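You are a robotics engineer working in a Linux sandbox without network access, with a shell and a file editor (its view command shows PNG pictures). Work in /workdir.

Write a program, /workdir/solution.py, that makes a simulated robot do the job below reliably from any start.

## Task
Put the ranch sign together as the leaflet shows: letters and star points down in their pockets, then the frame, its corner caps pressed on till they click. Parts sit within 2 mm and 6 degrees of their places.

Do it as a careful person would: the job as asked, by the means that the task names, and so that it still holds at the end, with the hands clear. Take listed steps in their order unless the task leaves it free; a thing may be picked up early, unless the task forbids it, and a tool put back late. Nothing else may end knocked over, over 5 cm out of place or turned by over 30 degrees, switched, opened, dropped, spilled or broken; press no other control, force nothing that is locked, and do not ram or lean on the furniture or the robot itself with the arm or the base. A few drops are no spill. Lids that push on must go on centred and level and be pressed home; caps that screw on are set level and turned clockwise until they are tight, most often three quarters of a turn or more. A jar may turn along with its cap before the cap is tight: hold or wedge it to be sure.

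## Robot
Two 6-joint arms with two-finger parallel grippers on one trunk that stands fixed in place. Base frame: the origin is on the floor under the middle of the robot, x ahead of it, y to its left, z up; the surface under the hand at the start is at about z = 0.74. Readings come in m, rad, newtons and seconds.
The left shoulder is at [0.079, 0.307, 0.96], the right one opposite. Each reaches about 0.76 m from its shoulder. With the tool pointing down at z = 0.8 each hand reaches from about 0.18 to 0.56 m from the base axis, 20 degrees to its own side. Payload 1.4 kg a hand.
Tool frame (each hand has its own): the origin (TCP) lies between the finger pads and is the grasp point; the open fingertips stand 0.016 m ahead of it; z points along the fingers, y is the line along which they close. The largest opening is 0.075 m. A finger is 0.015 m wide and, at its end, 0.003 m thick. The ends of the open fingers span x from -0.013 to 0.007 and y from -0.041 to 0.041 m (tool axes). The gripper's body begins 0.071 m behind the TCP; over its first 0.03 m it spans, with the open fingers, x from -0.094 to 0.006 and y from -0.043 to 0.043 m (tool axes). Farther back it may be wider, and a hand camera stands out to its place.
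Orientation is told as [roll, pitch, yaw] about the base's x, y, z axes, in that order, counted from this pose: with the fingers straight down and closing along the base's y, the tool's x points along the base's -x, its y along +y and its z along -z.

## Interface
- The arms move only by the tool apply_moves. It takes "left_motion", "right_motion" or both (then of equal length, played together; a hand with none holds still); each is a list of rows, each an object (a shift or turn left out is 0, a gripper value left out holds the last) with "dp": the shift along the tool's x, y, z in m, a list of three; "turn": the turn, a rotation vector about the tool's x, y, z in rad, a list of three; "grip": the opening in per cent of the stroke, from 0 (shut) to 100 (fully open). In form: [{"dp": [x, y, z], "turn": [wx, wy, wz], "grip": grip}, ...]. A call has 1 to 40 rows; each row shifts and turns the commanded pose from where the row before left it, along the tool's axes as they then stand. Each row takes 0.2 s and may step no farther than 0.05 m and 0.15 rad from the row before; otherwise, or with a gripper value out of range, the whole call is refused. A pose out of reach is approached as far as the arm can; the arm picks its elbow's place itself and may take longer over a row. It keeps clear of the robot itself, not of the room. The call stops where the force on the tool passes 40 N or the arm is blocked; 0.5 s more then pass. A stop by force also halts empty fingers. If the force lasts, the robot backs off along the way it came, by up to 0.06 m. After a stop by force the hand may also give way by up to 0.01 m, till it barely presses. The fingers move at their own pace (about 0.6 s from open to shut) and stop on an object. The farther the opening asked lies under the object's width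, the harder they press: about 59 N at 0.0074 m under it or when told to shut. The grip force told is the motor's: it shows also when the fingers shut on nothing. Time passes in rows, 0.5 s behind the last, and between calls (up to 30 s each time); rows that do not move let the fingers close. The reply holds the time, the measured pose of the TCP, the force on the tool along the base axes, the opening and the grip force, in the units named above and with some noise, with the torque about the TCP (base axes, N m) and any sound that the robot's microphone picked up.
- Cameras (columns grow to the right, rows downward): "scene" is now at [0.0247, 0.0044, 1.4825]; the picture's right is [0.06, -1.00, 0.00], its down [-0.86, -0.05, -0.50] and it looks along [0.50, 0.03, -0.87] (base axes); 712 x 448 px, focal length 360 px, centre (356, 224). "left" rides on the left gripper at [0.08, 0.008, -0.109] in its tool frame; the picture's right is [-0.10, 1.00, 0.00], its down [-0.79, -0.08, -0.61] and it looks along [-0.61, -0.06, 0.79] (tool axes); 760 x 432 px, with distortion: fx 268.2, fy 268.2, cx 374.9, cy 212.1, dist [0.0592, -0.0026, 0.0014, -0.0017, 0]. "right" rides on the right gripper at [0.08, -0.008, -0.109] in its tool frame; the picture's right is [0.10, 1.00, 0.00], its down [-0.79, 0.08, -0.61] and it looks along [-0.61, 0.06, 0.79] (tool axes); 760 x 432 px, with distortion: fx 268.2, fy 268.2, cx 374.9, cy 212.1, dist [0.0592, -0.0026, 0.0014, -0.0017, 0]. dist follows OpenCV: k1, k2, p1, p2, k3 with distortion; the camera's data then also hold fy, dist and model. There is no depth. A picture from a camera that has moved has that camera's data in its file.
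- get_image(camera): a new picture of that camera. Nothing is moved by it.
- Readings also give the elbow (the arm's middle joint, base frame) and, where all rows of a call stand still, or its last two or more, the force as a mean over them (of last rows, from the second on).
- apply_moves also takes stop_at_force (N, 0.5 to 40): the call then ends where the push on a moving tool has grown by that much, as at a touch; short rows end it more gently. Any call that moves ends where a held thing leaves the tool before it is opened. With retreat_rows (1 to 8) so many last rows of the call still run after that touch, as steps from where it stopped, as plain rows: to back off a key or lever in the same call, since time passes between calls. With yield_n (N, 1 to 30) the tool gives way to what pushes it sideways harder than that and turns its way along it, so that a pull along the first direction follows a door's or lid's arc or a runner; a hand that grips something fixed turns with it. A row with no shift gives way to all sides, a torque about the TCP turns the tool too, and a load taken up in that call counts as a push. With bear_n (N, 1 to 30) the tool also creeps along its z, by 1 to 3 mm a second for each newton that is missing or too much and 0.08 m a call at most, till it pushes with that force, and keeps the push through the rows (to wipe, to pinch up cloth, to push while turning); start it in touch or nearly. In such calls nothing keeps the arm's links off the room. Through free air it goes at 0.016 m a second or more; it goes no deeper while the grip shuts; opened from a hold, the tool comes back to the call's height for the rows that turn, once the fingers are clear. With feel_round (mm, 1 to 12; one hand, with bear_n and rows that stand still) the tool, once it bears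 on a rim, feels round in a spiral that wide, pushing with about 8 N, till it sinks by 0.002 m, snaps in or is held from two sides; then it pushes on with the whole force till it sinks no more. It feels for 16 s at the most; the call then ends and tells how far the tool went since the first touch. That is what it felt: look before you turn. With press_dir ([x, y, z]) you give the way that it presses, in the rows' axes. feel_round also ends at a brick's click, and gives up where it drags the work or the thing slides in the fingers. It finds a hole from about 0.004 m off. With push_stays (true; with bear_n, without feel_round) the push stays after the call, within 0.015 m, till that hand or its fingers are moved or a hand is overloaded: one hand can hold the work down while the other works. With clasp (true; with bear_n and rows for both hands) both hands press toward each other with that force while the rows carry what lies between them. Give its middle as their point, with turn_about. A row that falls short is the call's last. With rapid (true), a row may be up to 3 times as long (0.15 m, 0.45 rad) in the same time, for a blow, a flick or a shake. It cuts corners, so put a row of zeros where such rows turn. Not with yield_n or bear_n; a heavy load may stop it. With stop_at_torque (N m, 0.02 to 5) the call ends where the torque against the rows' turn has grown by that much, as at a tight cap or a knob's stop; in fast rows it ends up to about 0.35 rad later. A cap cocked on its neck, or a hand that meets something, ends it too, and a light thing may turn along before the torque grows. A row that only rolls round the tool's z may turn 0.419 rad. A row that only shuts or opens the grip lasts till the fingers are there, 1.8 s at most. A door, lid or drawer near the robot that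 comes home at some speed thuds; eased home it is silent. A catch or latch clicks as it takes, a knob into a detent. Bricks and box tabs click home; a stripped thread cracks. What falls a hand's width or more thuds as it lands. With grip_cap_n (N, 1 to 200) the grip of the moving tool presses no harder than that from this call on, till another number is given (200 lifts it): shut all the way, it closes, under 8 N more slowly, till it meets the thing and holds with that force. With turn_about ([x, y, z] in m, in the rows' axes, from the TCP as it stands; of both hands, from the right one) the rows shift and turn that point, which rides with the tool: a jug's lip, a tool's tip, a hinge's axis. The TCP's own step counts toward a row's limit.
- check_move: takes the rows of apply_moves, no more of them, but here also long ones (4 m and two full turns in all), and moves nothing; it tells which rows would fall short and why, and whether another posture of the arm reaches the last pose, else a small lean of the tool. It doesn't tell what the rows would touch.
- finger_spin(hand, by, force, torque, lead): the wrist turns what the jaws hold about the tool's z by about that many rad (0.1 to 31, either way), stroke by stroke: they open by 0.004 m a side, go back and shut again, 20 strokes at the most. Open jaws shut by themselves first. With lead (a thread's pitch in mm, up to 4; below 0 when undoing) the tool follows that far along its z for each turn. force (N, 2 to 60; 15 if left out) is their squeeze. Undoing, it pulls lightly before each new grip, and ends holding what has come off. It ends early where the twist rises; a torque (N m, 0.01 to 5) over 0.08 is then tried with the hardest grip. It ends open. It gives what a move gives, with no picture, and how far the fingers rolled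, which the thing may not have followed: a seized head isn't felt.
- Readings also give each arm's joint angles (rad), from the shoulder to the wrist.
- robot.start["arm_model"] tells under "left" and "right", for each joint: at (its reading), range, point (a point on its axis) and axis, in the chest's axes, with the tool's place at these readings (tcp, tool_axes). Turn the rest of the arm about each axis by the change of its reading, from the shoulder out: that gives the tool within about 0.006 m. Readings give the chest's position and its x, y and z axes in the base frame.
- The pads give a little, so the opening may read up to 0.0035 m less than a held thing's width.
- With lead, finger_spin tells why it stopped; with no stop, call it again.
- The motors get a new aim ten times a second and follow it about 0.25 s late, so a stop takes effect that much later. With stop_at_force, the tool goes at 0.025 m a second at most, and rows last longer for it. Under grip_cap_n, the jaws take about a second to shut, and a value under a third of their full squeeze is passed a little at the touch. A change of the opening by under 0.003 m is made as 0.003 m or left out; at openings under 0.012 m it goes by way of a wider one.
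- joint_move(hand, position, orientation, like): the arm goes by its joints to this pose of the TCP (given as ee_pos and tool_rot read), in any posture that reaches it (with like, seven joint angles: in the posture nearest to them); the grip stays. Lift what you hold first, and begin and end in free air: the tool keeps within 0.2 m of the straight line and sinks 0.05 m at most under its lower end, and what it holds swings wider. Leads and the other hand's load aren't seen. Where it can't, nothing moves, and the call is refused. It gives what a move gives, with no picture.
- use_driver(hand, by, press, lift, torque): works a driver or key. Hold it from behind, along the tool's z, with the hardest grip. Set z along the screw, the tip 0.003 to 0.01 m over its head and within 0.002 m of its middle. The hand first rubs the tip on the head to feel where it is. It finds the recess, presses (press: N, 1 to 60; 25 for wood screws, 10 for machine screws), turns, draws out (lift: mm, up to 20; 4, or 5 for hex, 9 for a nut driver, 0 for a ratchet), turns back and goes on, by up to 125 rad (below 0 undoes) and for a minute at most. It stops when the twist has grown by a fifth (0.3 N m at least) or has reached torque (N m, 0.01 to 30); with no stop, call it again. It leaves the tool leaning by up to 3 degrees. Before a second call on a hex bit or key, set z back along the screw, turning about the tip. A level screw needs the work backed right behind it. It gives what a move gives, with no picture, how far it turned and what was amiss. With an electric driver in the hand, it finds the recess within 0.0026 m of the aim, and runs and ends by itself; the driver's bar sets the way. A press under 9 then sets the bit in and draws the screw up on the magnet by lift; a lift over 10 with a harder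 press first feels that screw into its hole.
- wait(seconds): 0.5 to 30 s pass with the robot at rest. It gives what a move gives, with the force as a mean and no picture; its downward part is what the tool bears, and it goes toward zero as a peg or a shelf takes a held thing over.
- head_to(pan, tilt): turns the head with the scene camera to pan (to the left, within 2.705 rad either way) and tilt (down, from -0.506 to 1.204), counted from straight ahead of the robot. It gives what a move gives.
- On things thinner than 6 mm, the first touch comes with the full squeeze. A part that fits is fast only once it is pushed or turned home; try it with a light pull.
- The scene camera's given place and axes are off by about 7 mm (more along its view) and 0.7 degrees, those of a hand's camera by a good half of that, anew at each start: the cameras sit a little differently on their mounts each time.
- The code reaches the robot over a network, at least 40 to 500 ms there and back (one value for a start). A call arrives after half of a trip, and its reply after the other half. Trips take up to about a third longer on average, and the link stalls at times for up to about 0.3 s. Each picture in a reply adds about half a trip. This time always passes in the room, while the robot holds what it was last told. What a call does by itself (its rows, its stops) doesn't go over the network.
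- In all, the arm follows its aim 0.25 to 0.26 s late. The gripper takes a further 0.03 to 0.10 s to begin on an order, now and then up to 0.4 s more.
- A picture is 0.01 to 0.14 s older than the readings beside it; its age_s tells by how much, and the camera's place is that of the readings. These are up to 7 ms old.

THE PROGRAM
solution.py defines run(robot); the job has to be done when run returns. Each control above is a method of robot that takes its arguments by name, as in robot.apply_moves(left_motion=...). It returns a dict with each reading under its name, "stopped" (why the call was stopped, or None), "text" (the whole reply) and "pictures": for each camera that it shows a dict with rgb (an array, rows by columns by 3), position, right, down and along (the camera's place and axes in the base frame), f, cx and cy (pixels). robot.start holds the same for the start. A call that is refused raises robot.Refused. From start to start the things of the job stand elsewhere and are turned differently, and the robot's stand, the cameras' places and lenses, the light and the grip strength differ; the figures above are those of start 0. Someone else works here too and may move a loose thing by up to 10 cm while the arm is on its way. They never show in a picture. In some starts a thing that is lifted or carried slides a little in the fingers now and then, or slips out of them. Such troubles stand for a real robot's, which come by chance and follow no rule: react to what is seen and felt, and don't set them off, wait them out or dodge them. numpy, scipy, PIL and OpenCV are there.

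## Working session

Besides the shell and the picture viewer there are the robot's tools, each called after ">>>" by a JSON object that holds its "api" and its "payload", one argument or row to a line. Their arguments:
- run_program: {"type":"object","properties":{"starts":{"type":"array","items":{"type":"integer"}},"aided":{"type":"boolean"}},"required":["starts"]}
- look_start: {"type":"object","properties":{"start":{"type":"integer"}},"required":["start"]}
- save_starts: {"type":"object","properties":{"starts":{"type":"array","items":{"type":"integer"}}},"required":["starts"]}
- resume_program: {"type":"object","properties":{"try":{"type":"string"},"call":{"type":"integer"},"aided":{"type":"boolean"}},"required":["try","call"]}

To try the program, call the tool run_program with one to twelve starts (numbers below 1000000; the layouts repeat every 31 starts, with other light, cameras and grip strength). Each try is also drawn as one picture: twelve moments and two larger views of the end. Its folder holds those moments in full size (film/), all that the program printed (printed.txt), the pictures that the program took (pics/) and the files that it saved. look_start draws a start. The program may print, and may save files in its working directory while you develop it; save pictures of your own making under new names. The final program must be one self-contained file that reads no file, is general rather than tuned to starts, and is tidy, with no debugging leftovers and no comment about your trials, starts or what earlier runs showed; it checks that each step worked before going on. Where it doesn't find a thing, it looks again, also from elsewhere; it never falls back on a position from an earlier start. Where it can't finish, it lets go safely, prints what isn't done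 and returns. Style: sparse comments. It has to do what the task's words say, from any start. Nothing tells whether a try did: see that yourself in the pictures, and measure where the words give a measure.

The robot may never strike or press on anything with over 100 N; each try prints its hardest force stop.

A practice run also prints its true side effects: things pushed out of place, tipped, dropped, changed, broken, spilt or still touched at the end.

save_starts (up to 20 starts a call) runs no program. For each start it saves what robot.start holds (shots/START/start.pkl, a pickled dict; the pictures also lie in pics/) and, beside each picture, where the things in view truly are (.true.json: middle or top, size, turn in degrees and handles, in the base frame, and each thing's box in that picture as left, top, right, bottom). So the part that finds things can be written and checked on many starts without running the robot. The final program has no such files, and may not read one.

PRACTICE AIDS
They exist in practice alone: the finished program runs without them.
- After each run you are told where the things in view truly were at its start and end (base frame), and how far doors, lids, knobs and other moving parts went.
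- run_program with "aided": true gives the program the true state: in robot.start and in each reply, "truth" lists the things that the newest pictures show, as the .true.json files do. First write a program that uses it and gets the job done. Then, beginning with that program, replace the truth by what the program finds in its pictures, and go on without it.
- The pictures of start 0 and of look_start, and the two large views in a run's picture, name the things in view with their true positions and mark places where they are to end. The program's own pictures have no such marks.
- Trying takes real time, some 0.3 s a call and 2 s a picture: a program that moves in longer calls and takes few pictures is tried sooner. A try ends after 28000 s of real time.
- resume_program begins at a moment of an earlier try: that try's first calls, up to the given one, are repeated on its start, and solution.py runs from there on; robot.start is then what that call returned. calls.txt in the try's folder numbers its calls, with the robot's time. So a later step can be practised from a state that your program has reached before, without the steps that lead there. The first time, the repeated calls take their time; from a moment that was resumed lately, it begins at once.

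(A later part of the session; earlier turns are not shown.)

```bash
cd /workdir; cat src/e_arm.py
```

```text
# ---------------------------------------------------------------- arms

DOWN = np.diag([-1.0, 1, -1])
UPPER, FORE, BEND, WRIST = 0.264, np.hypot(0.245, 0.06), np.arctan2(0.06, 0.245), 0.074
GRIP = np.array([0.044, 0, 0.1663])
JOINT_LOW = np.array([-1.9, -1.5, 0.0, -1.53, -1.53, -2.05])
JOINT_HIGH = np.array([1.9, 2.05, 3.05, 1.53, 1.53, 2.05])
STROKE, CEILING = 0.075, 0.795


def tool(p, heading=0.0, lean=0.0, bank=0.0):
    return pose(rz(heading) @ rx(bank) @ ry(-lean) @ DOWN, p)


def forward(q):
    """The tool's pose seen from the shoulder, and gravity's torque on each joint."""
    a, s, e, w, v, r = q
    pitch = np.pi - s - e - w
    elbow = UPPER * np.sin(s)
    wrist = elbow + FORE * np.sin(s + e - BEND)
    hub = np.array([0.02 + wrist + WRIST * np.sin(pitch), 0,
                    UPPER * np.cos(s) + FORE * np.cos(s + e - BEND) - WRIST * np.cos(pitch)])
    link = ry(-pitch)
    R = link @ rx(v) @ DOWN @ rz(r)
    arm = R @ (0.009, 0, 0.056)
    hand, twist = hub[0] - 0.02 + arm[0], np.array([-arm[1], arm[0], 0])
    load = 9.8 * np.array([0, 0.65 * elbow + 0.55 * (elbow + wrist) + 1.3 * hand,
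                           0.55 * (wrist - elbow) + 1.3 * (hand - elbow), 1.3 * (hand - wrist),
                           1.3 * twist @ link[:, 0], 1.3 * twist @ R[:, 2]])
    return pose(rz(a) @ R, rz(a) @ (hub + R @ GRIP)), load


def backward(T):
    """Joint angles for tool poses seen from the shoulder, and how much reach is left (m)."""
    R = T[..., :3, :3]
    x, y, z = np.moveaxis(T[..., :3, 3] - R @ GRIP, -1, 0)
    a = np.arctan2(y, x)
    c, s = np.cos(a)[..., None], np.sin(a)[..., None]
    out, side = c * R[..., 0, :] + s * R[..., 1, :], c * R[..., 1, :] - s * R[..., 0, :]
    pitch = np.arctan2(out[..., 2], -R[..., 2, 2])
    x, z = np.hypot(x, y) - 0.02 - WRIST * np.sin(pitch), z + WRIST * np.cos(pitch)
    fold = np.arccos(np.clip((x * x + z * z - UPPER ** 2 - FORE ** 2) / (2 * UPPER * FORE), -1, 1))
    lift = np.arctan2(x, z) - np.arctan2(FORE * np.sin(fold), UPPER + FORE * np.cos(fold))
    q = [a, lift, fold + BEND, np.pi - pitch - lift - fold - BEND, np.arcsin(side[..., 2].clip(-1, 1)),
         np.arctan2(side[..., 0], side[..., 1])]
    return np.stack(q, -1), UPPER + FORE - np.hypot(x, z)


class Trouble(Exception):
    """A step that went wrong."""


class Link:
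    """The robot and its newest readings."""

    def __init__(self, robot):
        self.robot, self.now, self.clicks = robot, robot.start, 0

    def call(self, name, **args):
        self.now = getattr(self.robot, name)(**args)
        self.clicks += any(word in str(self.now.get("heard")) for word in ("snap", "click"))
        return self.now

    def picture(self, camera):
        return View(self.robot.get_image(camera=camera)["pictures"][camera])


class Body:
    """Where an arm truly is, given its joint readings: a Kalman filter fed by the hand's camera.

    The state holds joint offsets, joint flex, the shoulder's place, the lens's place on the hand,
    a remainder that holds only near the present posture, and the place of the part to be taken.
    """

    FLEX = np.array([0, 0.0005, 0.001, 0.008, 0.008, 0.008])
    REST = spread(0.7, 0.7, 0.7, 0.2, 0.2, 0.2)
    NOISE = spread(0.12, 0.12, 0.12, 0.04, 0.04, 0.04)

    def __init__(self, sign):
        self.shoulder, self.lens = np.array([0.06, 0.3 * sign, 0.96]), lens_place(sign)
        self.z = np.r_[np.zeros(6), self.FLEX, np.zeros(18)]
        self.P = np.diag(np.r_[np.full(6, 0.03), 0.7 * self.FLEX + 1e-6, 0.012, 0.012, 0.001,
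                               spread(2.3, 2.3, 4.5, 0.25, 0.25, 0.25), self.REST, np.ones(3)] ** 2)
        self.q, self.spot = np.zeros(6), np.eye(4)

    def hand(self, q, z=None):
        z = self.z if z is None else z
        T = forward(q + z[:6] + z[6:12] * forward(q)[1])[0]
        T[:3, 3] += self.shoulder + z[12:15]
        return T @ to_pose(z[21:27])

    def mount(self, z=None):
        return self.lens @ to_pose((self.z if z is None else z)[15:21])

    def camera(self, z=None):
        return self.hand(self.q, z) @ self.mount(z)

    def mark(self, T, sigma):
        self.spot, self.z[27:], self.P[27:], self.P[:, 27:] = T, 0, 0, 0
        self.P[27:, 27:] = np.diag(sigma[[0, 1, 5]] ** 2)

    def marked(self, z=None):
        x, y, yaw = (self.z if z is None else z)[27:]
        return self.spot @ flat(x, y, 0, yaw)

    def rough(self, T):
        """Readings and spare reach for any number of true tool poses."""
        q, slack = backward(shift(*-(self.shoulder + self.z[12:15])) @ T @ inv(to_pose(self.z[21:27])))
        return q - self.z[:6], slack

    def readings(self, T):
        q = aim = self.rough(T)[0]
        for _ in range(2):
            q = aim - self.z[6:12] * forward(q)[1]
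        return q

    def arrive(self, q):
        keep = np.exp(-norm(q - self.q) / 0.8)
        fade = np.r_[np.ones(21), np.full(6, keep), np.ones(3)]
        self.q, self.z, self.P = q, self.z * fade, self.P * np.outer(fade, fade)
        self.P[21:27, 21:27] += np.diag((1 - keep ** 2) * self.REST ** 2 + self.NOISE ** 2)

    def slopes(self, seen):
        """How the pose that seen(state) gives changes with the state."""
        back = inv(seen(self.z))
        return np.array([to_vec(back @ seen(self.z + d)) for d in 1e-5 * np.eye(len(self.z))]).T / 1e-5

    def doubt(self, seen):
        J = self.slopes(seen)
        return J @ self.P @ J.T

    def learn(self, seen, found, noise):
        before = self.z
        for _ in range(3):
            J = self.slopes(seen)
            gain = self.P @ J.T @ np.linalg.inv(J @ self.P @ J.T + noise)
            miss = to_vec(inv(seen(self.z)) @ found)
            self.z = before + gain @ (miss + J @ (self.z - before))
            if norm(miss) < 0.01:
                break
        self.P = self.P - gain @ J @ self.P
        self.P = (self.P + self.P.T) / 2


class Arm:
    """Moves one arm between true poses. The motors' aim leads each joint by its friction and its load."""

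    FRICTION = np.array([4.3, 3, 1.5, 3, 5.5, 5.5]) * 0.001
    DRAG = np.array([0, 1.42, 1.35, 4.7, 0, 0]) * 0.001
    SAG = np.array([0, -0.2, -0.55, -1.2, 0, 0]) * 0.001
    STIFFNESS = np.array([80.0, 80, 80, 10, 10, 10])

    def __init__(self, link, side):
        self.link, self.side, self.sign = link, side, 1 if side == "left" else -1
        self.body, self.held, self.grasp, self.taken = Body(self.sign), None, None, None
        self.take_readings()
        self.rest()

    def rest(self):
        self.aim = self.goal = self.body.q
        self.told, self.play, self.load = forward(self.aim)[0], np.zeros(6), np.zeros(6)

    def reading(self, name):
        return self.link.now[self.side + "_" + name]

    def take_readings(self):
        R = Rotation.from_euler("xyz", self.reading("tool_rot")).as_matrix() @ DOWN
        self.body.arrive(backward(pose(R, self.reading("ee_pos") - self.body.shoulder))[0])
        self.width = self.reading("gripper_width")

    @property
    def at(self):
        return self.body.hand(self.body.q)

    def picture(self):
        view = self.link.picture(self.side)
        self.body.arrive(backward(shift(*-self.body.shoulder) @ view.told @ inv(self.body.lens))[0])
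        return view

    def send(self, aims, opening=None, **options):
        """Plays joint aims, a row each."""
        rows = []
        for aim in aims:
            A, B = self.told, forward(aim)[0]
            step = to_vec(inv(A) @ B)
            n = int(max(norm(step[:3]) / 0.049, norm(step[3:]) / 0.148)) + 1
            for k in range(1, n + 1):
                step = to_vec(inv(self.told) @ between(A, B, k / n)).round(4)
                rows.append({"dp": step[:3].tolist(), "turn": step[3:].tolist()})
                self.told = self.told @ to_pose(step)
            self.aim = aim
        if opening is not None:
            rows[0]["grip"] = float(np.clip(100 * opening / STROKE, 0, 100))
        for k in range(0, len(rows), 40):
            stopped = self.link.call("apply_moves", **{self.side + "_motion": rows[k:k + 40]}, **options)["stopped"]
            self.take_readings()
            if stopped:
                self.rest()
                raise Trouble(stopped)

    def follow(self, path, loads=None, opening=None, **options):
        """Goes through these joint readings, with these torques to spare for what the hand pushes on."""
        aims = []
        for q, load in zip(path, np.zeros((len(path), 6)) if loads is None else loads):
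            self.play, self.goal, self.load = np.clip(self.play + (q - self.goal) / 0.001, -1, 1), q, load
            weight = forward(q)[1]
            friction = self.FRICTION + self.DRAG * np.abs(weight - load)
            aims.append(q + self.SAG * weight + self.play * friction + load / self.STIFFNESS)
        self.send(aims + aims[-1:], opening, **options)

    def line(self, A, B, pace):
        """Readings along a straight line, slowing toward its end."""
        w = to_vec(inv(A) @ B)
        n = int(np.ceil(max(norm(w[:3]) / pace, norm(w[3:]) / 0.13, 1e-6)))
        parts = list(np.arange(1, n + 1) / n)
        if norm(w[:3]) > 0.008:
            parts[-1:] = [1 - 0.35 / n, 1]
        return [self.body.readings(between(A, B, s)) for s in parts]

    def go(self, T, pace=0.015, **options):
        self.follow(self.line(self.at, T, pace), **options)

    def work(self, steps, **options):
        """Plays steps of (rows, the tool's pose, a force to push with, the point of the tool that pushes)."""
        path, loads, last, before = [], [], self.body.hand(self.goal), self.load
        for rows, T, force, point in steps:
            q = self.body.readings(T)
            moves = np.array([apply(self.body.hand(q + d), point) for d in 1e-5 * np.eye(6)])
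            load = (moves - apply(self.body.hand(q), point)) @ force / 1e-5
            for s in np.arange(1, rows + 1) / rows:
                path.append(self.body.readings(between(last, T, s)))
                loads.append(before + s * (load - before))
            last, before = T, load
        self.follow(path, loads, **options)

    def jump(self, T):
        """Goes by the robot's own joint move, which also sets its commanded pose anew."""
        aim = self.body.readings(T)
        told = forward(aim)[0]
        self.link.call("joint_move", hand=self.side, position=(told[:3, 3] + self.body.shoulder).tolist(),
                       orientation=Rotation.from_matrix(told[:3, :3] @ DOWN).as_euler("xyz").tolist())
        self.take_readings()
        self.rest()
        self.aim, self.goal, self.told = aim, aim, told

    def grip(self, opening, force=200):
        self.send([self.aim], opening, grip_cap_n=force)

    def travel(self, T, blocks, opening=None):
        """Rises, swings over by the joints and round what stands tall, and comes down at T."""
        body, here = self.body, self.at
        points = HAND_POINTS + HAND_OPENS * max(self.width, opening or 0)
        if self.held:
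            points = np.vstack([points, apply(self.grasp, self.held.shape.V)])

        def lifted(A):
            return shift(z=max(0.0, CEILING - apply(A, points)[:, 2].min())) @ A

        def swing(stops):
            poses = [stops[0]]
            for A, B in zip(stops, stops[1:]):
                a, b = body.readings(A), body.readings(B)
                n = int(np.ceil(max(norm(A[:3, 3] - B[:3, 3]) / 0.04, np.abs(b - a).max() / 0.12,
                                    norm(to_vec(inv(A) @ B)[3:]) / 0.13, 1)))
                poses += [lifted(body.hand(a + (b - a) * s)) for s in np.arange(1, n + 1) / n]
            X = np.array([apply(A, points) for A in poses])
            gaps = np.min([block.gap(X).min(1) for block in blocks if block.top > CEILING], 0)
            steps = np.arange(len(poses))
            wanted = np.minimum(np.minimum(gaps[0] + 0.004 * steps, gaps[-1] + 0.004 * steps[::-1]), 0.025)
            return 1000 * max((wanted - gaps).max() - 0.002, 0), poses

        start, end, rng = lifted(here), lifted(T), np.random.default_rng(0)
        tight, poses = swing([start, end])
        a, b = body.readings(start), body.readings(end)
        for k in range(80):
            if not tight and (k == 0 or k > 20):
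                break
            via = body.hand(a + (b - a) * np.repeat(rng.random(2), 3))
            via = lifted(shift(*rng.uniform((-0.15, -0.1, 0), (0.08, 0.1, 0.06))) @ via)
            if np.isfinite(strain(self, via)):
                tight, poses = min((tight, poses), swing([start, via, end]), key=lambda way: 3 * way[0] + len(way[1]))
        if k: note('(via', k, round(tight, 1), ')', end=' ')  #DEV
        path = self.line(here, start, 0.025) if start[2, 3] > here[2, 3] + MM else []
        path += [body.readings(A) for A in poses[1:-1] + [between(poses[-2], end, 0.65), end]]
        if end[2, 3] > T[2, 3] + MM:
            path += self.line(end, T, 0.02)
        self.follow(path, None, opening)
        if norm((self.at - T)[:3, 3]) > 0.015:
            note('(resync', mmdeg(inv(T) @ self.at), ')')  #DEV
            self.jump(T)
```

```bash
cd /workdir; cat src/h_plan.py
```

```text
# ---------------------------------------------------------------- grasps

PAD = np.array([(6.3, 15.5), (-4.5, 15.5), (-17.5, 1.6), (-52, -41), (6.3, -41)])
LEANS = (-30, -15, 0, 10, 20, 28, 35, 41, 46)
RISE = 0.045


def hand_points():
    """Points on the hand (tool axes), and the way each goes as the jaws open."""
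    points = []
    for z in (15.5, 12, 8, 4, 0, -6, -16, -30, -45, -60):
        back = np.interp(-z, -PAD[1:4, 1], PAD[1:4, 0])
        thick = np.interp(-z, (-15.5, 12, 54), (2.8, 7.4, 25))
        points += [(x, way * thick, z, way) for x in np.linspace(back, 6.3, 6 if z > -10 else 4) for way in (-1, 1)]
        points += [(x, 0, z, way) for x in (back, 6.3) for way in (-1, 1)]
    points += [(x, y, z, 0) for x in (-94, -45, 6) for y in (-50, 0, 50) for z in (-68, -120)]
    points += [(x, y, z, 0) for x in (66, 98) for y in (-24, 0, 24) for z in (-102, -130)]
    points += [(35, y, -125, 0) for y in (-15, 15)] + [(x, y, -185, 0) for x, y in circle(48, -44, 0, 6)]
    points = np.array(points, float)
    return points[:, :3] * MM, np.outer(points[:, 3], (0, 0.5, 0))


HAND_POINTS, HAND_OPENS = hand_points()


class Grasp:
    """A way to hold a part: the tool's pose in the part's frame, from figures in mm and degrees."""

    def __init__(self, x, y, heading, width, cost, tip, top, lean):
        self.lean, self.width, self.cost = lean * DEG, width * MM, cost + (lean / 45) ** 2
        ahead, _, up = apply(tool((0, 0, 0), 0, self.lean), np.insert(PAD, 1, 0, 1)).T
        low = up.min()
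        cut = [ahead[k - 1] + (ahead[k] - ahead[k - 1]) * (h - up[k - 1]) / (up[k] - up[k - 1])
               for h in [low + 0.55 * (top - tip)] for k in range(len(up)) if (up[k] > h) != (up[k - 1] > h)]
        self.pinch = np.array([x, y, (tip + top) / 2]) * MM
        self.T = flat(x * MM, y * MM, tip * MM, heading * DEG) @ tool((-np.mean(cut) * MM, 0, -low * MM), 0, self.lean)

    def squeezed(self, seen):
        """The part's pose in the tool's frame once the pads have centred it and turned it square."""
        ideal = inv(self.T)
        point, turn = apply(seen, self.pinch), to_vec(seen @ self.T)[4]
        point[1] = apply(ideal, self.pinch)[1]
        return pose(ry(turn) @ ideal[:3, :3], point) @ shift(*-self.pinch)


def grasp_table(pinches, tip, top, turns=(0, 180)):
    return [Grasp(x, y, heading + turn, width, cost, tip - 2.5 * (lean > 38), top, lean)
            for x, y, heading, width, cost in pinches for turn in turns for lean in LEANS]


UPRIGHTS = [(0, 0, 90, 40, 0), (14.5, 0, 0, 52, 0.6), (-14.5, 0, 0, 52, 0.6)]
GRASPS = {kind: grasp_table(pinches, 7.5, 18) for kind, pinches in zip(LETTER_KINDS, (
    [(-1, 10, 90, 38, 0.2), (-14.5, 0, 0, 52, 0.6)],
    [(-s * 1.9, -19.8, 90 + s * 15.1, 40.5, 0.3) for s in (-1, 1)],
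    UPRIGHTS, [(0, 13, 90, 40, 0.4), (0, -13, 90, 40, 0.4), (0, 0, 0, 52, 0)], UPRIGHTS))}
GRASPS[STAR] = grasp_table([(-s * 1.7, -2.8, 90 + s * 17.7, 20.8, 0) for s in (-1, 1)], 9, 17)
GRASPS[SHORT] = grasp_table([(-40, 0, 0, 22, 0), (-65, 0, 0, 22, 0.6)], 6, 16, [0])
GRASPS[LONG] = grasp_table([(-85, 0, 0, 22, 0), (-110, 0, 0, 22, 0.8)], 6, 16, [0])
GRASPS[CAP] = grasp_table([(0, 0, 0, 19.8, 0)], 5.5, 12, [0])


class Entry:
    """A way into a pocket: tilted, one corner first, which then slides against its walls (mm and degrees).

    The part rises from that corner steeply in the direction across, and gently in the direction along.
    """

    def __init__(self, corner, across, along, steep=10, off=3.5):
        self.point, self.across, self.along = (np.array([*v, 0.0]) for v in (np.array(corner) * MM, across, along))
        slope = (steep * self.across + 4 * self.along) * DEG
        self.tilt, self.off = np.array([slope[1], -slope[0], 0]), off * MM
        self.hover, self.cost = self.pose(1, 1, 14, 1), 0
        self.stations = np.array([self.pose(1, 1, -1, 1), np.eye(4)])

    def pose(self, across, along, height, tilt, yaw=0.0):
        """The part's pose in its place's frame; height is the corner's, above the board's face."""
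        spot = self.point + self.off * (across * self.across + along * self.along) + (0, 0, (POCKET + height) * MM)
        return to_pose(np.r_[spot, tilt * self.tilt + (0, 0, yaw * DEG)]) @ shift(*-self.point)


class Threading:
    """A way onto a pin, for the hole whose mouth is at this point of the part (mm and degrees).

    The part comes down pitched, so that the pin's edge dips into the hole and stops it as it slides on.
    """

    def __init__(self, x, z, top, pitch, bank=0):
        self.point, self.top, self.pitch, self.bank = np.array([x, 0, z]) * MM, top * MM, pitch * DEG, bank * DEG
        self.depth, self.way = top - z if abs(bank) <= 5 else 5, np.sign(pitch)
        self.hover, self.cost = self.pose(-2.5, 0, 10, 1), abs(bank) / 4 + (abs(bank) > 5)
        self.stations = np.array([self.pose(0, 0, 0, 1), self.pose(0, 0, -self.depth, 0)])

    def pose(self, x, y, height, tilt, yaw=0.0):
        """The part's pose in its place's frame; height is the mouth's, above the pin's top."""
        spot = (self.point[0] + self.way * x * MM, y * MM, self.top + height * MM)
        return pose(rz(yaw) @ ry(-tilt * self.pitch) @ rx(self.bank), spot) @ shift(*-self.point)


def corner_entries(x, y, signs=((-1, -1), (-1, 1), (1, -1), (1, 1))):
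    return [Entry((a * x, b * y), (-a, 0), (0, -b)) for a, b in signs]


BANKS = (0, 3, -3, 5, -5, 9, -9, 13, -13, 17, -17)
ENTRIES = dict(zip(LETTER_KINDS, (
    corner_entries(20, 26, [(-1, -1), (-1, 1)]) + corner_entries(18, 19, [(1, 1)]),
    [Entry((a * x, -26 * b), (-0.966 * a, -0.26), (-0.26 * a * b, 0.966 * b))
     for a in (-1, 1) for x, b in ((21, 1), (7, -1))],
    corner_entries(20, 26, [(-1, -1), (1, 1)]), corner_entries(20, 18), corner_entries(20, 26))))
ENTRIES[STAR] = [Entry((0, -23), (0, 1), (0, 0), 12, 7)]
ENTRIES[SHORT] = [Threading(-103, 0, PIN_TOP, 8, bank) for bank in BANKS]
ENTRIES[LONG] = [Threading(-149, 8, PIN_TOP, 8, bank) for bank in BANKS]
ENTRIES[CAP] = [Threading(0, 0, PIN_TOP - 16, pitch) for pitch in (13, -13)]


# ---------------------------------------------------------------- routes

def room(blocks, T, opening):
    """The hand's clearance at each of these tool poses; what isn't a fingertip is held to a wider berth."""
    X = (HAND_POINTS + HAND_OPENS * np.reshape(opening, (-1, 1, 1))) @ T[:, :3, :3].transpose(0, 2, 1)
    X = X + T[:, None, :3, 3]
    gap, low, high = X[..., 2] - TABLE_Z + 0.002, X.min(1) - 0.02, X.max(1) + 0.02
    for block in blocks:
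        near = ((low < (*block.corners.max(0), block.top)) & (high > (*block.corners.min(0), 0))).all(1)
        gap[near] = np.minimum(gap[near], block.gap(X[near]))
    return (gap - 0.004 * (HAND_POINTS[:, 2] < -0.02)).min(1)


def crowding(gap):
    return np.where(gap < -0.001, np.inf, 2 * np.maximum(1 - gap / 0.004, 0) ** 2)


def strain(arm, T, lifts=(0, 0.03)):
    """What it costs the arm to work at these tool poses; infinite where it can't."""
    cost = 0
    for lift in lifts:
        q, slack = arm.body.rough(shift(z=lift) @ T)
        margin = np.minimum(q - JOINT_LOW, JOINT_HIGH - q).min(-1)
        cost = cost + np.where((slack < 0.004) | (margin < 0.05), np.inf,
                               np.maximum(1 - slack / 0.04, 0) ** 2 + np.maximum(1 - margin / 0.25, 0) ** 2)
    return cost / len(lifts) * 1.5


def twins(kind, T):
    """The poses in which the part looks the same."""
    return np.array([T @ pose(rz(a)) for a in np.arange(0, 2 * np.pi - 1e-6, kind.period or 10 * DEG)])


class Move:
    """One carry of a part: to its place, by one of the entries, or (with no place) to a spot on the way."""

    def __init__(self, part, arm, grasp, start, end, place=None, entries=()):
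        self.part, self.arm, self.grasp, self.start, self.end = part, arm, grasp, start, end
        self.place, self.entries = place, entries


class Planner:
    """Weighs all ways to bring a part to a place, directly or set down between for another grasp."""

    RELAY, YAWS = 1.5, 18

    def __init__(self, bench, arms, part, sour):
        self.bench, self.part, self.kind, self.blocks = bench, part, part.kind, bench.blocks(part)
        self.holds = [(arm, grasp) for arm in arms for grasp in GRASPS[part.kind]]
        self.arms, self.tools = arms, np.array([grasp.T for _, grasp in self.holds])
        self.widths = np.array([grasp.width for _, grasp in self.holds])
        self.own = np.array([grasp.cost + sour[arm, grasp] for arm, grasp in self.holds])
        self.starts = twins(part.kind, part.T)
        self.taking = self.costs(self.starts, 0.008)
        self.ends = [(place, T) for place in bench.open_places(part.kind)
                     for T in twins(part.kind, bench.goal(part.kind, place))]
        self.entering = self.entry_costs()
        self.placing = self.entering.min((1, 2))

    def costs(self, poses, spare=None):
        """The cost of each hold with the part at each pose; with spare, also of the room round the open hand."""
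        T = poses.reshape(-1, 4, 4) @ self.tools[:, None]
        cost = np.vstack([strain(arm, half) for arm, half in zip(self.arms, np.split(T, len(self.arms)))])
        if spare is not None:
            h, k = np.nonzero(np.isfinite(cost))
            cost[h, k] += crowding(room(self.blocks, T[h, k], self.widths[h] + spare))
        return cost.reshape(-1, *poses.shape[:-2])

    def entry_costs(self):
        entries, placed = ENTRIES[self.kind], self.bench.placed(self.kind)
        poses = np.array([[T @ entry.stations for entry in entries] for _, T in self.ends])
        cost = np.maximum(self.costs(poses[:, :, 0], 0), self.costs(poses[:, :, 1], 0.003))
        cost += np.array([entry.cost for entry in entries])
        cost += np.array([(grasp.lean / (32 * DEG)) ** 2 for _, grasp in self.holds])[:, None, None]
        if self.kind is STAR and placed:
            cost += np.array([2.0 * all((place + k) % 5 not in placed for k in (-1, 1)) for place, _ in self.ends])[:, None]
        return cost

    def spots(self):
        """Poses on bare table or board, and how unhandy each is."""
        B, cell = self.bench.board, 0.002
        free = np.zeros((500, 700), np.uint8)

        def cells(X):
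            return np.round(outline_at(X, inv(B)) / cell + (350, 250)).astype(np.int32)

        def paint(corners, value):
            cv2.fillConvexPoly(free, cells(corners), value)

        for outline, value in ((TABLE, 1), (box(0.179, 0.133), 0), (box(0.160, 0.114), 1)):
            paint(outline_at(outline, B), value)
        for kind in LETTER_KINDS + [STAR]:
            for T in kind.places:
                paint(hull(outline_at(kind.outline, B @ T)), 0)
        for block in self.blocks[2:]:
            paint(block.corners, 0)
        paint(box(0.21, 1), 0)
        free = cv2.distanceTransform(free, cv2.DIST_L2, 3) * cell
        grid = np.mgrid[-380:381:40, -180:141:40].reshape(2, -1).T * MM
        middles = [xy for xy in outline_at(grid, B) if free[tuple(cells(xy)[::-1])] > 0.025]
        poses = np.array([[flat(*xy, self.bench.floor(xy), yaw_of(B) + 2 * np.pi * k / self.YAWS)
                           for k in range(self.YAWS)] for xy in middles])
        P = hull(self.kind.outline)
        rim = np.vstack([np.linspace(a, b, 2 + int(norm(b - a) / 0.012)) for a, b in zip(P, np.roll(P, 1, 0))])
        at = cells(rim @ poses[..., :2, :2].swapaxes(-1, -2) + poses[..., None, :2, 3])
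        gap = free[at[..., 1].clip(0, 499), at[..., 0].clip(0, 699)].min(-1)
        away = np.linalg.norm(poses[..., :2, 3] - B[:2, 3], axis=-1)
        return poses, np.where(gap < 0.012, np.inf, 2 * np.maximum(1 - gap / 0.028, 0) ** 2 + 2 * away)

    def relay(self):
        """The cheapest start of a route by way of one or two spots: (cost, hold, spot's pose)."""
        poses, unhandy = self.spots()
        cost = self.costs(poses) + unhandy / 2
        checked, copies = np.zeros(cost.shape, bool), round(2 * np.pi / self.kind.period) if self.kind.period else self.YAWS
        first = self.own + self.taking.min(1) + self.RELAY

        def onward(rest):
            best = (cost + (self.own + rest)[:, None, None]).min(0)
            return np.tile(best.reshape(len(poses), copies, -1).min(1), copies)

        for _ in range(30):
            twice = (cost + onward(self.placing)).min((1, 2)) + 2 * self.RELAY
            total = cost + onward(np.minimum(self.placing, twice)) + first[:, None, None]
            h, spot, yaw = np.unravel_index(total.argmin(), total.shape)
            if checked[h, spot, yaw] or not np.isfinite(total[h, spot, yaw]):
                break
            hs, yaws = np.nonzero(np.isfinite(cost[:, spot]))
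            cost[hs, spot, yaws] += crowding(room(self.blocks, poses[spot, yaws] @ self.tools[hs], self.widths[hs] + 0.008))
            checked[:, spot] = True
        return total[h, spot, yaw] if checked[h, spot, yaw] else np.inf, h, poses[spot, yaw]

    def best(self):
        if not np.isfinite(self.taking.min() + self.placing.min()):
            return None
        direct = self.own + self.taking.min(1) + self.placing
        h = direct.argmin()
        self.total = direct[h]  #DEV
        if direct[h] > (self.own + self.taking.min(1)).min() + (self.own + self.placing).min() + self.RELAY + 0.3:
            cost, hold, spot = self.relay()
            if cost < direct[h]:
                self.total = cost  #DEV
                return Move(self.part, *self.holds[hold], self.starts[self.taking[hold].argmin()], spot)
        if not np.isfinite(direct[h]):
            return None
        k = self.entering[h].min(1).argmin()
        costs = self.entering[h, k]
        entries = [ENTRIES[self.kind][e] for e in np.argsort(costs) if costs[e] < costs.min() + 0.6]
        place, end = self.ends[k]
        return Move(self.part, *self.holds[h], self.starts[self.taking[h].argmin()], end, place, entries)
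```

```bash
cd /workdir; cat src/i_job.py src/f_bench.py
```

```text
# ---------------------------------------------------------------- the job

STAGES = (LETTER_KINDS, [STAR], [SHORT], [LONG], [CAP])
PARKS = {"left": tool((0.28, 0.49, 1.08), 0.72, 0.7), "right": tool((0.33, -0.39, 1.08), -0.32, 0.7)}


class Job:
    def __init__(self, robot):
        self.link = Link(robot)
        self.arms = [Arm(self.link, side) for side in PARKS]
        self.bench, self.busy, self.last = None, None, None
        self.ready, self.sour = set(), Counter()

    def move_to(self, arm, T, opening=None):
        arm.travel(T, self.bench.blocks(arm.held), opening)

    def park(self):
        if self.busy:
            self.move_to(self.busy, PARKS[self.busy.side])
        self.busy = None

    def look(self):
        """Finds the loose parts anew with the head's camera."""
        self.park()
        hands = [apply(arm.at, HAND_POINTS + HAND_OPENS * arm.width) for arm in self.arms]
        survey = Survey(self.link.picture("scene"), self.bench, hands)
        if survey.camera is None:
            raise Trouble("the board isn't in sight")
        bench = self.bench = survey.bench
        found = survey.loose_parts()
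        bench.parts = [p for p in bench.parts if p.place is not None] + found
        bench.others = survey.obstacles(found)
        note('look', bench.board[:2, 3], len(bench.parts), len(bench.others), bool(bench.leaflet), [(p.kind.name, round(float(p.score), 2)) for p in found if p.score < 0.75])  #DEV

    def use(self, arm):
        """Lets this arm work; the first time, it looks at the board from several sides to learn where it is."""
        if self.busy is not arm:
            self.park()
        self.busy = arm
        if arm in self.ready:
            return
        way = (self.bench.board[:3, 3] - arm.body.shoulder)[:2]
        far, heading, seen = norm(way), np.arctan2(way[1], way[0]), 0
        for k, (short, most, z, turn, lean) in enumerate(((0.12, 0.42, 0.89, 0, 0), (0.05, 0.47, 0.84, 0.7, 0),
                                                          (0.05, 0.47, 0.84, -0.7, 0), (0, 0.58, 0.83, 0, 0.55))):
            spot = arm.body.shoulder[:2] + way / far * np.clip(far - short, 0.27, most)
            self.move_to(arm, tool((*spot, z), heading + turn * arm.sign, lean))
            sight = Sight(self.bench, arm)
            if k == 0:
                sight.own_hand()
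            seen += sight.board(8)
        note('calibrated', arm.side, seen)  #DEV
        if seen < 3:
            raise Trouble("the hand's camera doesn't find the board")
        self.ready.add(arm)

    def find(self, arm, part, T, opening):
        """Goes above the tool pose T and finds the part there."""
        self.move_to(arm, shift(z=RISE) @ T, opening)
        sight = Sight(self.bench, arm)
        sight.board(1)
        start = part.T
        for loose in (5, 12):
            arm.body.mark(start, spread(loose, loose, 0, 0, 0, bool(part.kind.period) * loose * 0.025 / max(part.kind.radius, 0.025) + 0.01))
            if sight.lying(part):
                return
        raise Trouble("the part isn't where it was")

    def take(self, move):
        arm, part, grasp = move.arm, move.part, move.grasp
        part.T = move.start
        gap = room(self.bench.blocks(part), np.array([part.T @ grasp.T]), grasp.width + 0.008)[0]
        self.find(arm, part, part.T @ grasp.T, grasp.width + np.clip(0.004 + 2 * gap, 0.008, 0.014))
        arm.go(part.T @ grasp.T)
        if not Sight(self.bench, arm).lying(part) and part.kind is not CAP:
            raise Trouble("the part isn't between the fingers")
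        miss = to_vec(inv(part.T) @ arm.at @ inv(grasp.T))
        note('miss', mmdeg(inv(part.T) @ arm.at @ inv(grasp.T))[:3], end=' ')  #DEV
        if norm(apply(inv(part.T) @ arm.at @ inv(grasp.T), grasp.pinch) - grasp.pinch) > 0.003 or abs(miss[2]) > 0.002:
            again = shift(*0.5 * (part.T @ grasp.T - arm.at)[:3, 3]) @ part.T @ grasp.T
            arm.go(shift(z=0.006) @ again)
            arm.go(again)
            note('->', mmdeg(inv(part.T) @ arm.at @ inv(grasp.T))[:3], end=' ')  #DEV
        arm.grip(0)
        note('w%.1f' % ((arm.width - grasp.width) * 1e3))  #DEV
        if not -0.004 < arm.width - grasp.width < 0.002:
            arm.grip(grasp.width + 0.01)
            raise Trouble("the fingers didn't close on the part")
        arm.held, arm.grasp = part, grasp.squeezed(inv(arm.at) @ part.T)
        arm.taken, part.place = arm.grasp, None

    def hover(self, arm, T):
        """Brings the held part to T and measures it and the board from there."""
        T = T @ inv(arm.grasp)
        if norm((arm.at - T)[:2, 3]) < 0.02:
            arm.go(shift(z=T[2, 3] - arm.at[2, 3]) @ arm.at, 0.01)
            arm.go(T)
        else:
            self.move_to(arm, T)
        sight = Sight(self.bench, arm)
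        sight.board()
        if not sight.in_hand():
            raise Trouble("the part doesn't show between the fingers")

    def let_go(self, arm, T, spare):
        part, arm.held = arm.held, None
        part.T = T
        arm.grip(arm.width + spare)
        arm.go(shift(z=RISE) @ arm.at, 0.012)

    def set_down(self, arm, T):
        self.hover(arm, shift(z=0.012) @ T)
        down, middle = shift(z=-0.001) @ T @ inv(arm.grasp), arm.grasp[:3, 3]
        arm.work([(4, down, np.zeros(3), middle), (3, down, np.array([0, 0, -2.5]), middle)])
        note('down', mmdeg(inv(T) @ arm.at @ arm.grasp))  #DEV
        self.let_go(arm, level(arm.at @ arm.grasp, T[2, 3]), 0.009)

    def seat(self, arm, goal, entry):
        """Dips one corner into the pocket, slides it home, lays the part level and wiggles it down."""
        back, corner, middle = inv(arm.grasp), apply(arm.grasp, entry.point), arm.grasp[:3, 3]
        axes = goal[:3, :3] @ np.array([-entry.across, -entry.along, (0, 0, -1), np.cross(entry.across, (0, 0, 1))]).T
        home = (0, 0, -POCKET, 0)
        steps = [(5, (1, 1, -1, 1), (0, 0, 0, 0), corner), (2, (1, 1, -1.2, 1), (0, 0, 2.5, 0), corner),
                 (4, (0, 1, -2.5, 1), (3, 0.5, 2.5, 0), corner), (4, (0, 0, -4, 1), (1.5, 3.5, 3, 0), corner),
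                 (5, (0, 0, -POCKET, 0.4), (2, 2, 4, 0), corner), (3, home, (0, 0, 5, 0), middle)]
        steps += [(2, (*home, yaw), (a, 0, 6, b), middle) for yaw, a, b in ((2, -2.5, 0), (-2, 0, 2.5), (-2, 2.5, 0), (2, 0, -2.5))]
        steps += [(3, home, (0, 0, 1, 0), middle)]
        arm.work([(rows, goal @ entry.pose(*state) @ back, axes @ force, point) for rows, state, force, point in steps])
        note('end', mmdeg(inv(goal) @ arm.at @ arm.grasp), end=' ')  #DEV
        return (arm.at @ arm.grasp - goal)[2, 3] < 0.005 and self.shows_home(arm, arm.held, goal)

    def shows_home(self, arm, part, goal):
        body = arm.body
        state = body.z.copy(), body.P.copy()
        sight = Sight(self.bench, arm)
        body.P[21:27, 21:27] += np.diag(spread(1, 1, 1, 0.3, 0.3, 0.3) ** 2)
        sight.board()
        part.T, part.place = goal, -1
        home = sight.seated(part)
        part.place, (body.z, body.P) = None, state
        return home

    def thread(self, arm, goal, entry):
        """Catches the pin with the part's near hole, then the other pin with its far hole, and sinks it."""
        back, mouth, span = inv(arm.grasp), apply(arm.grasp, entry.point), -2 * entry.point[0]
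        axes, clicks = goal[:3, :3] * (entry.way, 1, -1), self.link.clicks

        def play(steps, share=0.0):
            point = apply(arm.grasp, entry.point + (share * span, 0, 0))
            arm.work([(rows, goal @ entry.pose(*state) @ back, axes @ force, point) for rows, state, force in steps])
            note('(%.1f %.1f %.1f)' % tuple((apply(inv(goal) @ arm.at, mouth) - (entry.point[0], 0, entry.top)) * 1e3), end=' ')  #DEV
            return (entry.top - apply(inv(goal) @ arm.at, mouth)[2]) / MM

        def wiggle(state, side, down):
            return [(1, state, (side * np.cos(a), side * np.sin(a), down)) for a in np.arange(1, 7) * np.pi / 3]

        low = (0, 0, -7, 0.4) if span else (0, 0, -5, 0)
        for y in (0, 2.2, -2.2):
            steps = [(3, (-2.5, y, 4, 1), (0, 0, 0))] * bool(y)
            steps += [(4, (-2.5, y, -1, 1), (0, 0, 0)), (2, (-2.5, y, -1, 1), (0, 0, 3)), (5, (0, y, -2, 1), (2, 0, 3)),
                      (4, low, (1, 0, 2.5))] + wiggle(low, 1.5, 2.5) + [(1, low, (0, 0, 2))]
            if play(steps) > 4 or self.link.clicks > clicks:
                break
        else:
            return False
        if not span:
            for force in (12, 20, 28):
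                if self.link.clicks == clicks:
                    play([(4, (0, 0, -8.5, 0), (0, 0, force)), (1, (0, 0, -8.5, 0), (0, 0, force))])
            play([(3, (0, 0, -8.5, 0), (0, 0, 1))])
            return self.link.clicks > clicks
        swing, end = 0.011 / span, (0, 0, -entry.depth, 0)
        play([(rows, (0, 0, -5, 0, k * swing), (0, 0, 2)) for rows, k in ((4, 0), (3, 1), (7, -1), (4, 0))], 0.4)
        play([(6, end, (0, 0, 2))] + wiggle(end, 1.5, 4) + [(2, end, (0, 0, 1))], 0.3)
        off = inv(goal) @ arm.at @ arm.grasp
        note('end', mmdeg(off), end=' ')  #DEV
        return off[2, 3] < entry.top - entry.point[2] - entry.depth * MM + 0.005

    def fit_in(self, move):
        arm, part, goal = move.arm, move.part, move.end
        for k in range(4):
            entry = move.entries[k % len(move.entries)]
            note('  try', ENTRIES[part.kind].index(entry), end=' ')  #DEV
            self.hover(arm, goal @ entry.hover)
            home = (self.seat if isinstance(entry, Entry) else self.thread)(arm, goal, entry)
            note('HOME' if home else 'FAIL')  #DEV
            if home:
                self.let_go(arm, goal, 0.005)
                home = self.shows_home(arm, part, goal)
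                note('  LEFT', home, truth_of(part, goal))  #DEV
                part.place = move.place
                return
        raise Trouble("the part doesn't go in")

    def put_back(self, move):
        arm = move.arm
        try:
            if arm.held and arm.width > move.grasp.width - 0.005:
                T = move.start @ inv(arm.grasp)
                self.move_to(arm, shift(z=0.012) @ T)
                arm.go(T, 0.005)
                self.let_go(arm, move.start, 0.009)
        except Trouble:
            arm.grip(move.grasp.width + 0.01)
        arm.held = None

    def carry(self, move):
        arm = move.arm
        note('%.0f' % self.link.now['clock'], move.part.kind.name, arm.side, 'lean', round(move.grasp.lean / DEG), 'to', move.place, end=' ')  #DEV
        try:
            self.use(arm)
            self.take(move)
            if move.place is None:
                self.set_down(arm, move.end)
            else:
                self.fit_in(move)
            self.last = move.part
        except Trouble as trouble:
            note('\nTROUBLE', trouble)  #DEV
            self.sour[arm, move.grasp] += 1
            self.put_back(move)
            self.look()

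    def advance(self, kinds):
        parts = sorted(self.bench.loose(kinds), key=lambda p: (p is not self.last, KINDS.index(p.kind),
                                                               norm((p.T - self.bench.board)[:2, 3])))
        for part in parts:
            move = Planner(self.bench, self.arms, part, self.sour).best()
            if move:
                self.carry(move)
                return True
        return False

    def run(self):
        for arm in self.arms:
            arm.jump(PARKS[arm.side])
        self.link.call("head_to", pan=0.0, tilt=0.95)
        self.look()
        for kinds in dev_stages(STAGES):
            for _ in range(3 * sum(len(kind.places) for kind in kinds) + 1):
                if not any(self.bench.open_places(kind) for kind in kinds) or not self.advance(kinds):
                    break
        self.park()


def run(robot):
    Job(robot).run()


# ---------------------------------------------------------------- what lies where

class Part:
    def __init__(self, kind, T):
        self.kind, self.T, self.place = kind, T, None

    @property
    def shape(self):
        return self.kind.shape if self.place is None else self.kind.sunk


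def hull(points):
    return points[cv2.convexHull(np.float32(points), returnPoints=False)[:, 0]]


def outline_at(outline, T):
    return outline @ T[:2, :2].T + T[:2, 3]


class Block:
    """A convex obstacle with upright sides, under a level top and perhaps a slope (normal, offset)."""

    def __init__(self, corners, top, slope=None, give=0.0):
        P = self.corners = hull(np.array(corners, float))
        n = (np.roll(P, -1, 0) - P)[:, ::-1] * (1, -1)
        self.normals = n / np.linalg.norm(n, axis=1, keepdims=True)
        self.offsets, self.top, self.slope = (self.normals * P).sum(1) - give, top, slope

    def beside(self, X):
        return (X[..., :2] @ self.normals.T - self.offsets).max(-1)

    def gap(self, X):
        gap = np.maximum(self.beside(X), X[..., 2] - self.top)
        return gap if self.slope is None else np.maximum(gap, X @ self.slope[0] - self.slope[1])


def level(T, z=None):
    return flat(T[0, 3], T[1, 3], T[2, 3] if z is None else z, yaw_of(T))


class Bench:
    """The board and the parts, in a frame that the board defines and that is close to the base frame."""

    def __init__(self, board):
        self.board, self.parts, self.others, self.leaflet = board, [], [], None

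    def goal(self, kind, place):
        return self.board @ kind.places[place]

    def placed(self, kind):
        return {p.place: p for p in self.parts if p.kind is kind and p.place is not None}

    def loose(self, kinds=KINDS):
        return [p for p in self.parts if p.kind in kinds and p.place is None]

    def open_places(self, kind):
        return [k for k in range(len(kind.places)) if k not in self.placed(kind)]

    def floor(self, xy):
        u, v = np.abs(apply(inv(self.board), (xy[0], xy[1], 0))[:2])
        return FACE_Z if u < 0.160 and v < 0.114 else TABLE_Z

    def blocks(self, without=None):
        B = self.board
        blocks = [Block(outline_at(box(179, 133) * MM, B), FACE_Z - 0.008),
                  Block(outline_at(box(160, 114) * MM, B), FACE_Z - 0.001),
                  Block(box(0.165, 0.43), 0.895),
                  Block(outline_at(box(0.1, 1) + (0.76, 0), B), 2.0)]
        blocks += [Block(outline_at(circle(4, x, y, 8) * MM, B), FACE_Z + PIN_TOP * MM) for x, y in PINS]
        blocks += [Block(outline_at(p.kind.outline, p.T), p.T[2, 3] + min(p.kind.height, 0.018),
                         give=0.002 * (p.place is not None)) for p in self.parts if p is not without]
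        return blocks + self.others + [self.leaflet] * bool(self.leaflet)

    def scenery(self, camera, without=None):
        """Shapes in painting order as (shape, pose in the camera's frame, part); True stands for the board."""
        eye, back = camera[:3, 3], inv(camera)
        rank = {SHORT: 1, LONG: 2, CAP: 4}
        rows = [(-1, 0, BOARD, self.board, True)]
        rows += [(0 if p.place is None else rank.get(p.kind, 0), -norm(p.T[:3, 3] - eye), p.shape, p.T, p)
                 for p in self.parts if p is not without]
        for x, y in PINS:
            foot = 16 if int(y < 0) in self.placed(LONG) else 8 if int(x < 0) in self.placed(SHORT) else 0
            rows.append((3, 0, PIN[foot], self.board @ shift(x * MM, y * MM), True))
        return [(shape, back @ T, owner) for _, _, shape, T, owner in sorted(rows, key=lambda r: r[:2])]


class Sight:
    """A picture of a hand's camera, with all that is expected in it."""

    def __init__(self, bench, arm):
        self.bench, self.arm, self.body = bench, arm, arm.body
        self.view = arm.picture()
        self.hand = [gripper_shape(outlines, arm.sign, arm.width) for outlines in (FINGERS, PALM)]
        keep_sight(self)  #DEV

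    def expected(self, camera):
        arm, hand = self.arm, inv(self.body.mount())
        rows = self.bench.scenery(camera, arm.held) + [(self.hand[0], hand, arm)]
        if arm.held:
            rows.append((arm.held.shape, hand @ arm.grasp, arm.held))
        return [r for r in rows + [(self.hand[1], hand, arm)]
                if r[2] is arm or self.view.inside(self.view.project(apply(r[1], r[0].V)), -150).any()]

    def fit(self, owners, frame, cov, reaches, gap=2.0, camera=None):
        rows = self.expected(self.body.camera() if camera is None else camera)
        moving = [k for k, r in enumerate(rows) if any(r[2] is o for o in owners)]
        if not moving:
            return Fit(frame)
        return self.view.fit([r[:2] for r in rows], moving, frame, cov, reaches, gap)

    def own_hand(self):
        """Learns where the lens sits from the gripper's outline."""
        body, hand = self.body, inv(self.body.mount())
        fit = self.view.fit([(shape, hand) for shape in self.hand], [0, 1], np.eye(4),
                            spread(2.5, 2.5, 4, 0.3, 0.3, 0.3), (24, 10, 3, 2))
        if fit.share > 0.5:
            seen = body.mount()
            noise = fit.cov + np.diag(spread(0.2, 0.2, 0.4, 0.06, 0.06, 0.06) ** 2)
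            body.learn(lambda z: inv(body.mount(z)) @ seen, fit.T, noise)
        return fit.share > 0.5

    def board(self, tries=2):
        """Finds the board and learns from it where the arm is."""
        body, board = self.body, self.bench.board

        def seen(z):
            return inv(body.camera(z)) @ board

        cov = 2 * body.doubt(seen) + np.diag(spread(0.5, 0.5, 0.5, 0.1, 0.1, 0.1) ** 2)
        root, rng, best = np.linalg.cholesky(cov), np.random.default_rng(1), Fit(None)
        owners = [True] + [p for p in self.bench.parts if p.place is not None]
        unsure = np.sqrt(np.trace(cov[:3, :3])) > 0.008
        for k in range(tries):
            frame = seen(body.z) @ to_pose(0.6 * (k > 0) * root @ rng.standard_normal(6))
            reaches = (40, 20, 8, 3, 2) if unsure else (20, 8, 3, 2) if k else (8, 3, 2)
            fit = self.fit(owners, frame, cov * (1 + 3 * (k > 0)), reaches, 4.0, board @ inv(frame))
            if fit.share > best.share and fit.count > 80:
                best = fit
            if best.share > 0.55:
                break
        before = body.hand(body.q)  #DEV
        if best.share > 0.42:
            body.learn(seen, best.T, 2 * best.cov)
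        note('b%.2f/%d' % (best.share, best.count), *(('d%.1f' % (1e3 * norm((body.hand(body.q) - before)[:3, 3])),) if best.count else ()), end=' ')  #DEV
        return best.share > 0.42

    def lying(self, part):
        """Finds the marked part, and learns where it lies."""
        body = self.body

        def seen(z):
            return inv(body.camera(z)) @ body.marked(z)

        part.T, frame = body.marked(), seen(body.z)
        cov = 2 * body.doubt(seen) + np.diag(spread(0.7, 0.7, 0.7, 0.3, 0.3, 0.5 * bool(part.kind.period) + 0.01) ** 2)
        loose = 2 * np.sqrt(cov[:2, :2].trace() / 2 + cov[5, 5] * part.kind.radius ** 2 / 4)
        reach = int(np.clip(loose * self.view.f / max(frame[2, 3], 0.1), 8, 36))
        fit = self.fit([part], frame, cov, (reach, 8, 3, 2)[int(reach < 12):])
        if fit.share > 0.4:
            ray = inv(frame)[:3, 3]
            noise = 2 * fit.cov + np.diag(spread(0.3, 0.3, 0.3, 2, 2, 0.5) ** 2)
            noise[:3, :3] += np.outer(ray, ray) * 0.025 ** 2
            body.learn(seen, fit.T, noise)
        note('p%.2f/%d' % (fit.share, fit.count), mmdeg(inv(part.T) @ body.marked())[[0, 1, 5]], end=' ')  #DEV
        part.T = body.marked()
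        return fit.share > 0.4

    def in_hand(self):
        """Finds the held part between the pads, where it was taken or where it has slid to."""
        arm, mount = self.arm, self.body.mount()
        fits, arm.grasp = [], arm.taken
        for sigma, reaches in ((spread(1.5, 0.5, 1.5, 0.7, 2, 1), (8, 3, 2)), (spread(6, 1, 6, 2, 10, 3), (24, 8, 3, 2))):
            fits.append(self.fit([arm.held], inv(mount) @ arm.taken, carried(sigma, arm.taken), reaches))
            if fits[0].share > 0.65:
                break
        slid = fits[-1].share > fits[0].share + 0.1
        fit = fits[int(slid)]
        note('h' + '|'.join('%.2f' % f.share for f in fits), mmdeg(mount @ fit.T @ inv(arm.taken)), end=' ')  #DEV
        if fit.share > 0.25:
            arm.grasp = mount @ fit.T
            if slid:
                arm.taken = arm.grasp
        return fit.share > 0.25

    def seated(self, part):
        """Whether the part shows just as it would at part.T, in its place."""
        arm, frame = self.arm, inv(self.body.camera()) @ part.T
        grasp, arm.grasp = arm.grasp, inv(arm.at) @ part.T
        free = bool(part.kind.period)
        fit = self.fit([part], frame, spread(1.5, 1.5, 1, 1, 1, 2 * free + 0.01), (7, 3, 2))
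        arm.grasp = grasp
        X = part.shape.V[np.argsort(apply(frame, part.shape.V)[:, 2])[:80]]
        moved = self.view.project(apply(fit.T, X)) - self.view.project(apply(frame, X))
        off = (np.linalg.norm(moved, axis=1) * apply(frame, X)[:, 2]).max() / self.view.f
        note('s%.2f/%d off %.1f' % (fit.share, fit.count, off * 1e3), mmdeg(inv(frame) @ fit.T), end=' ')  #DEV
        return fit.share > 0.3 and off < 0.0015
```

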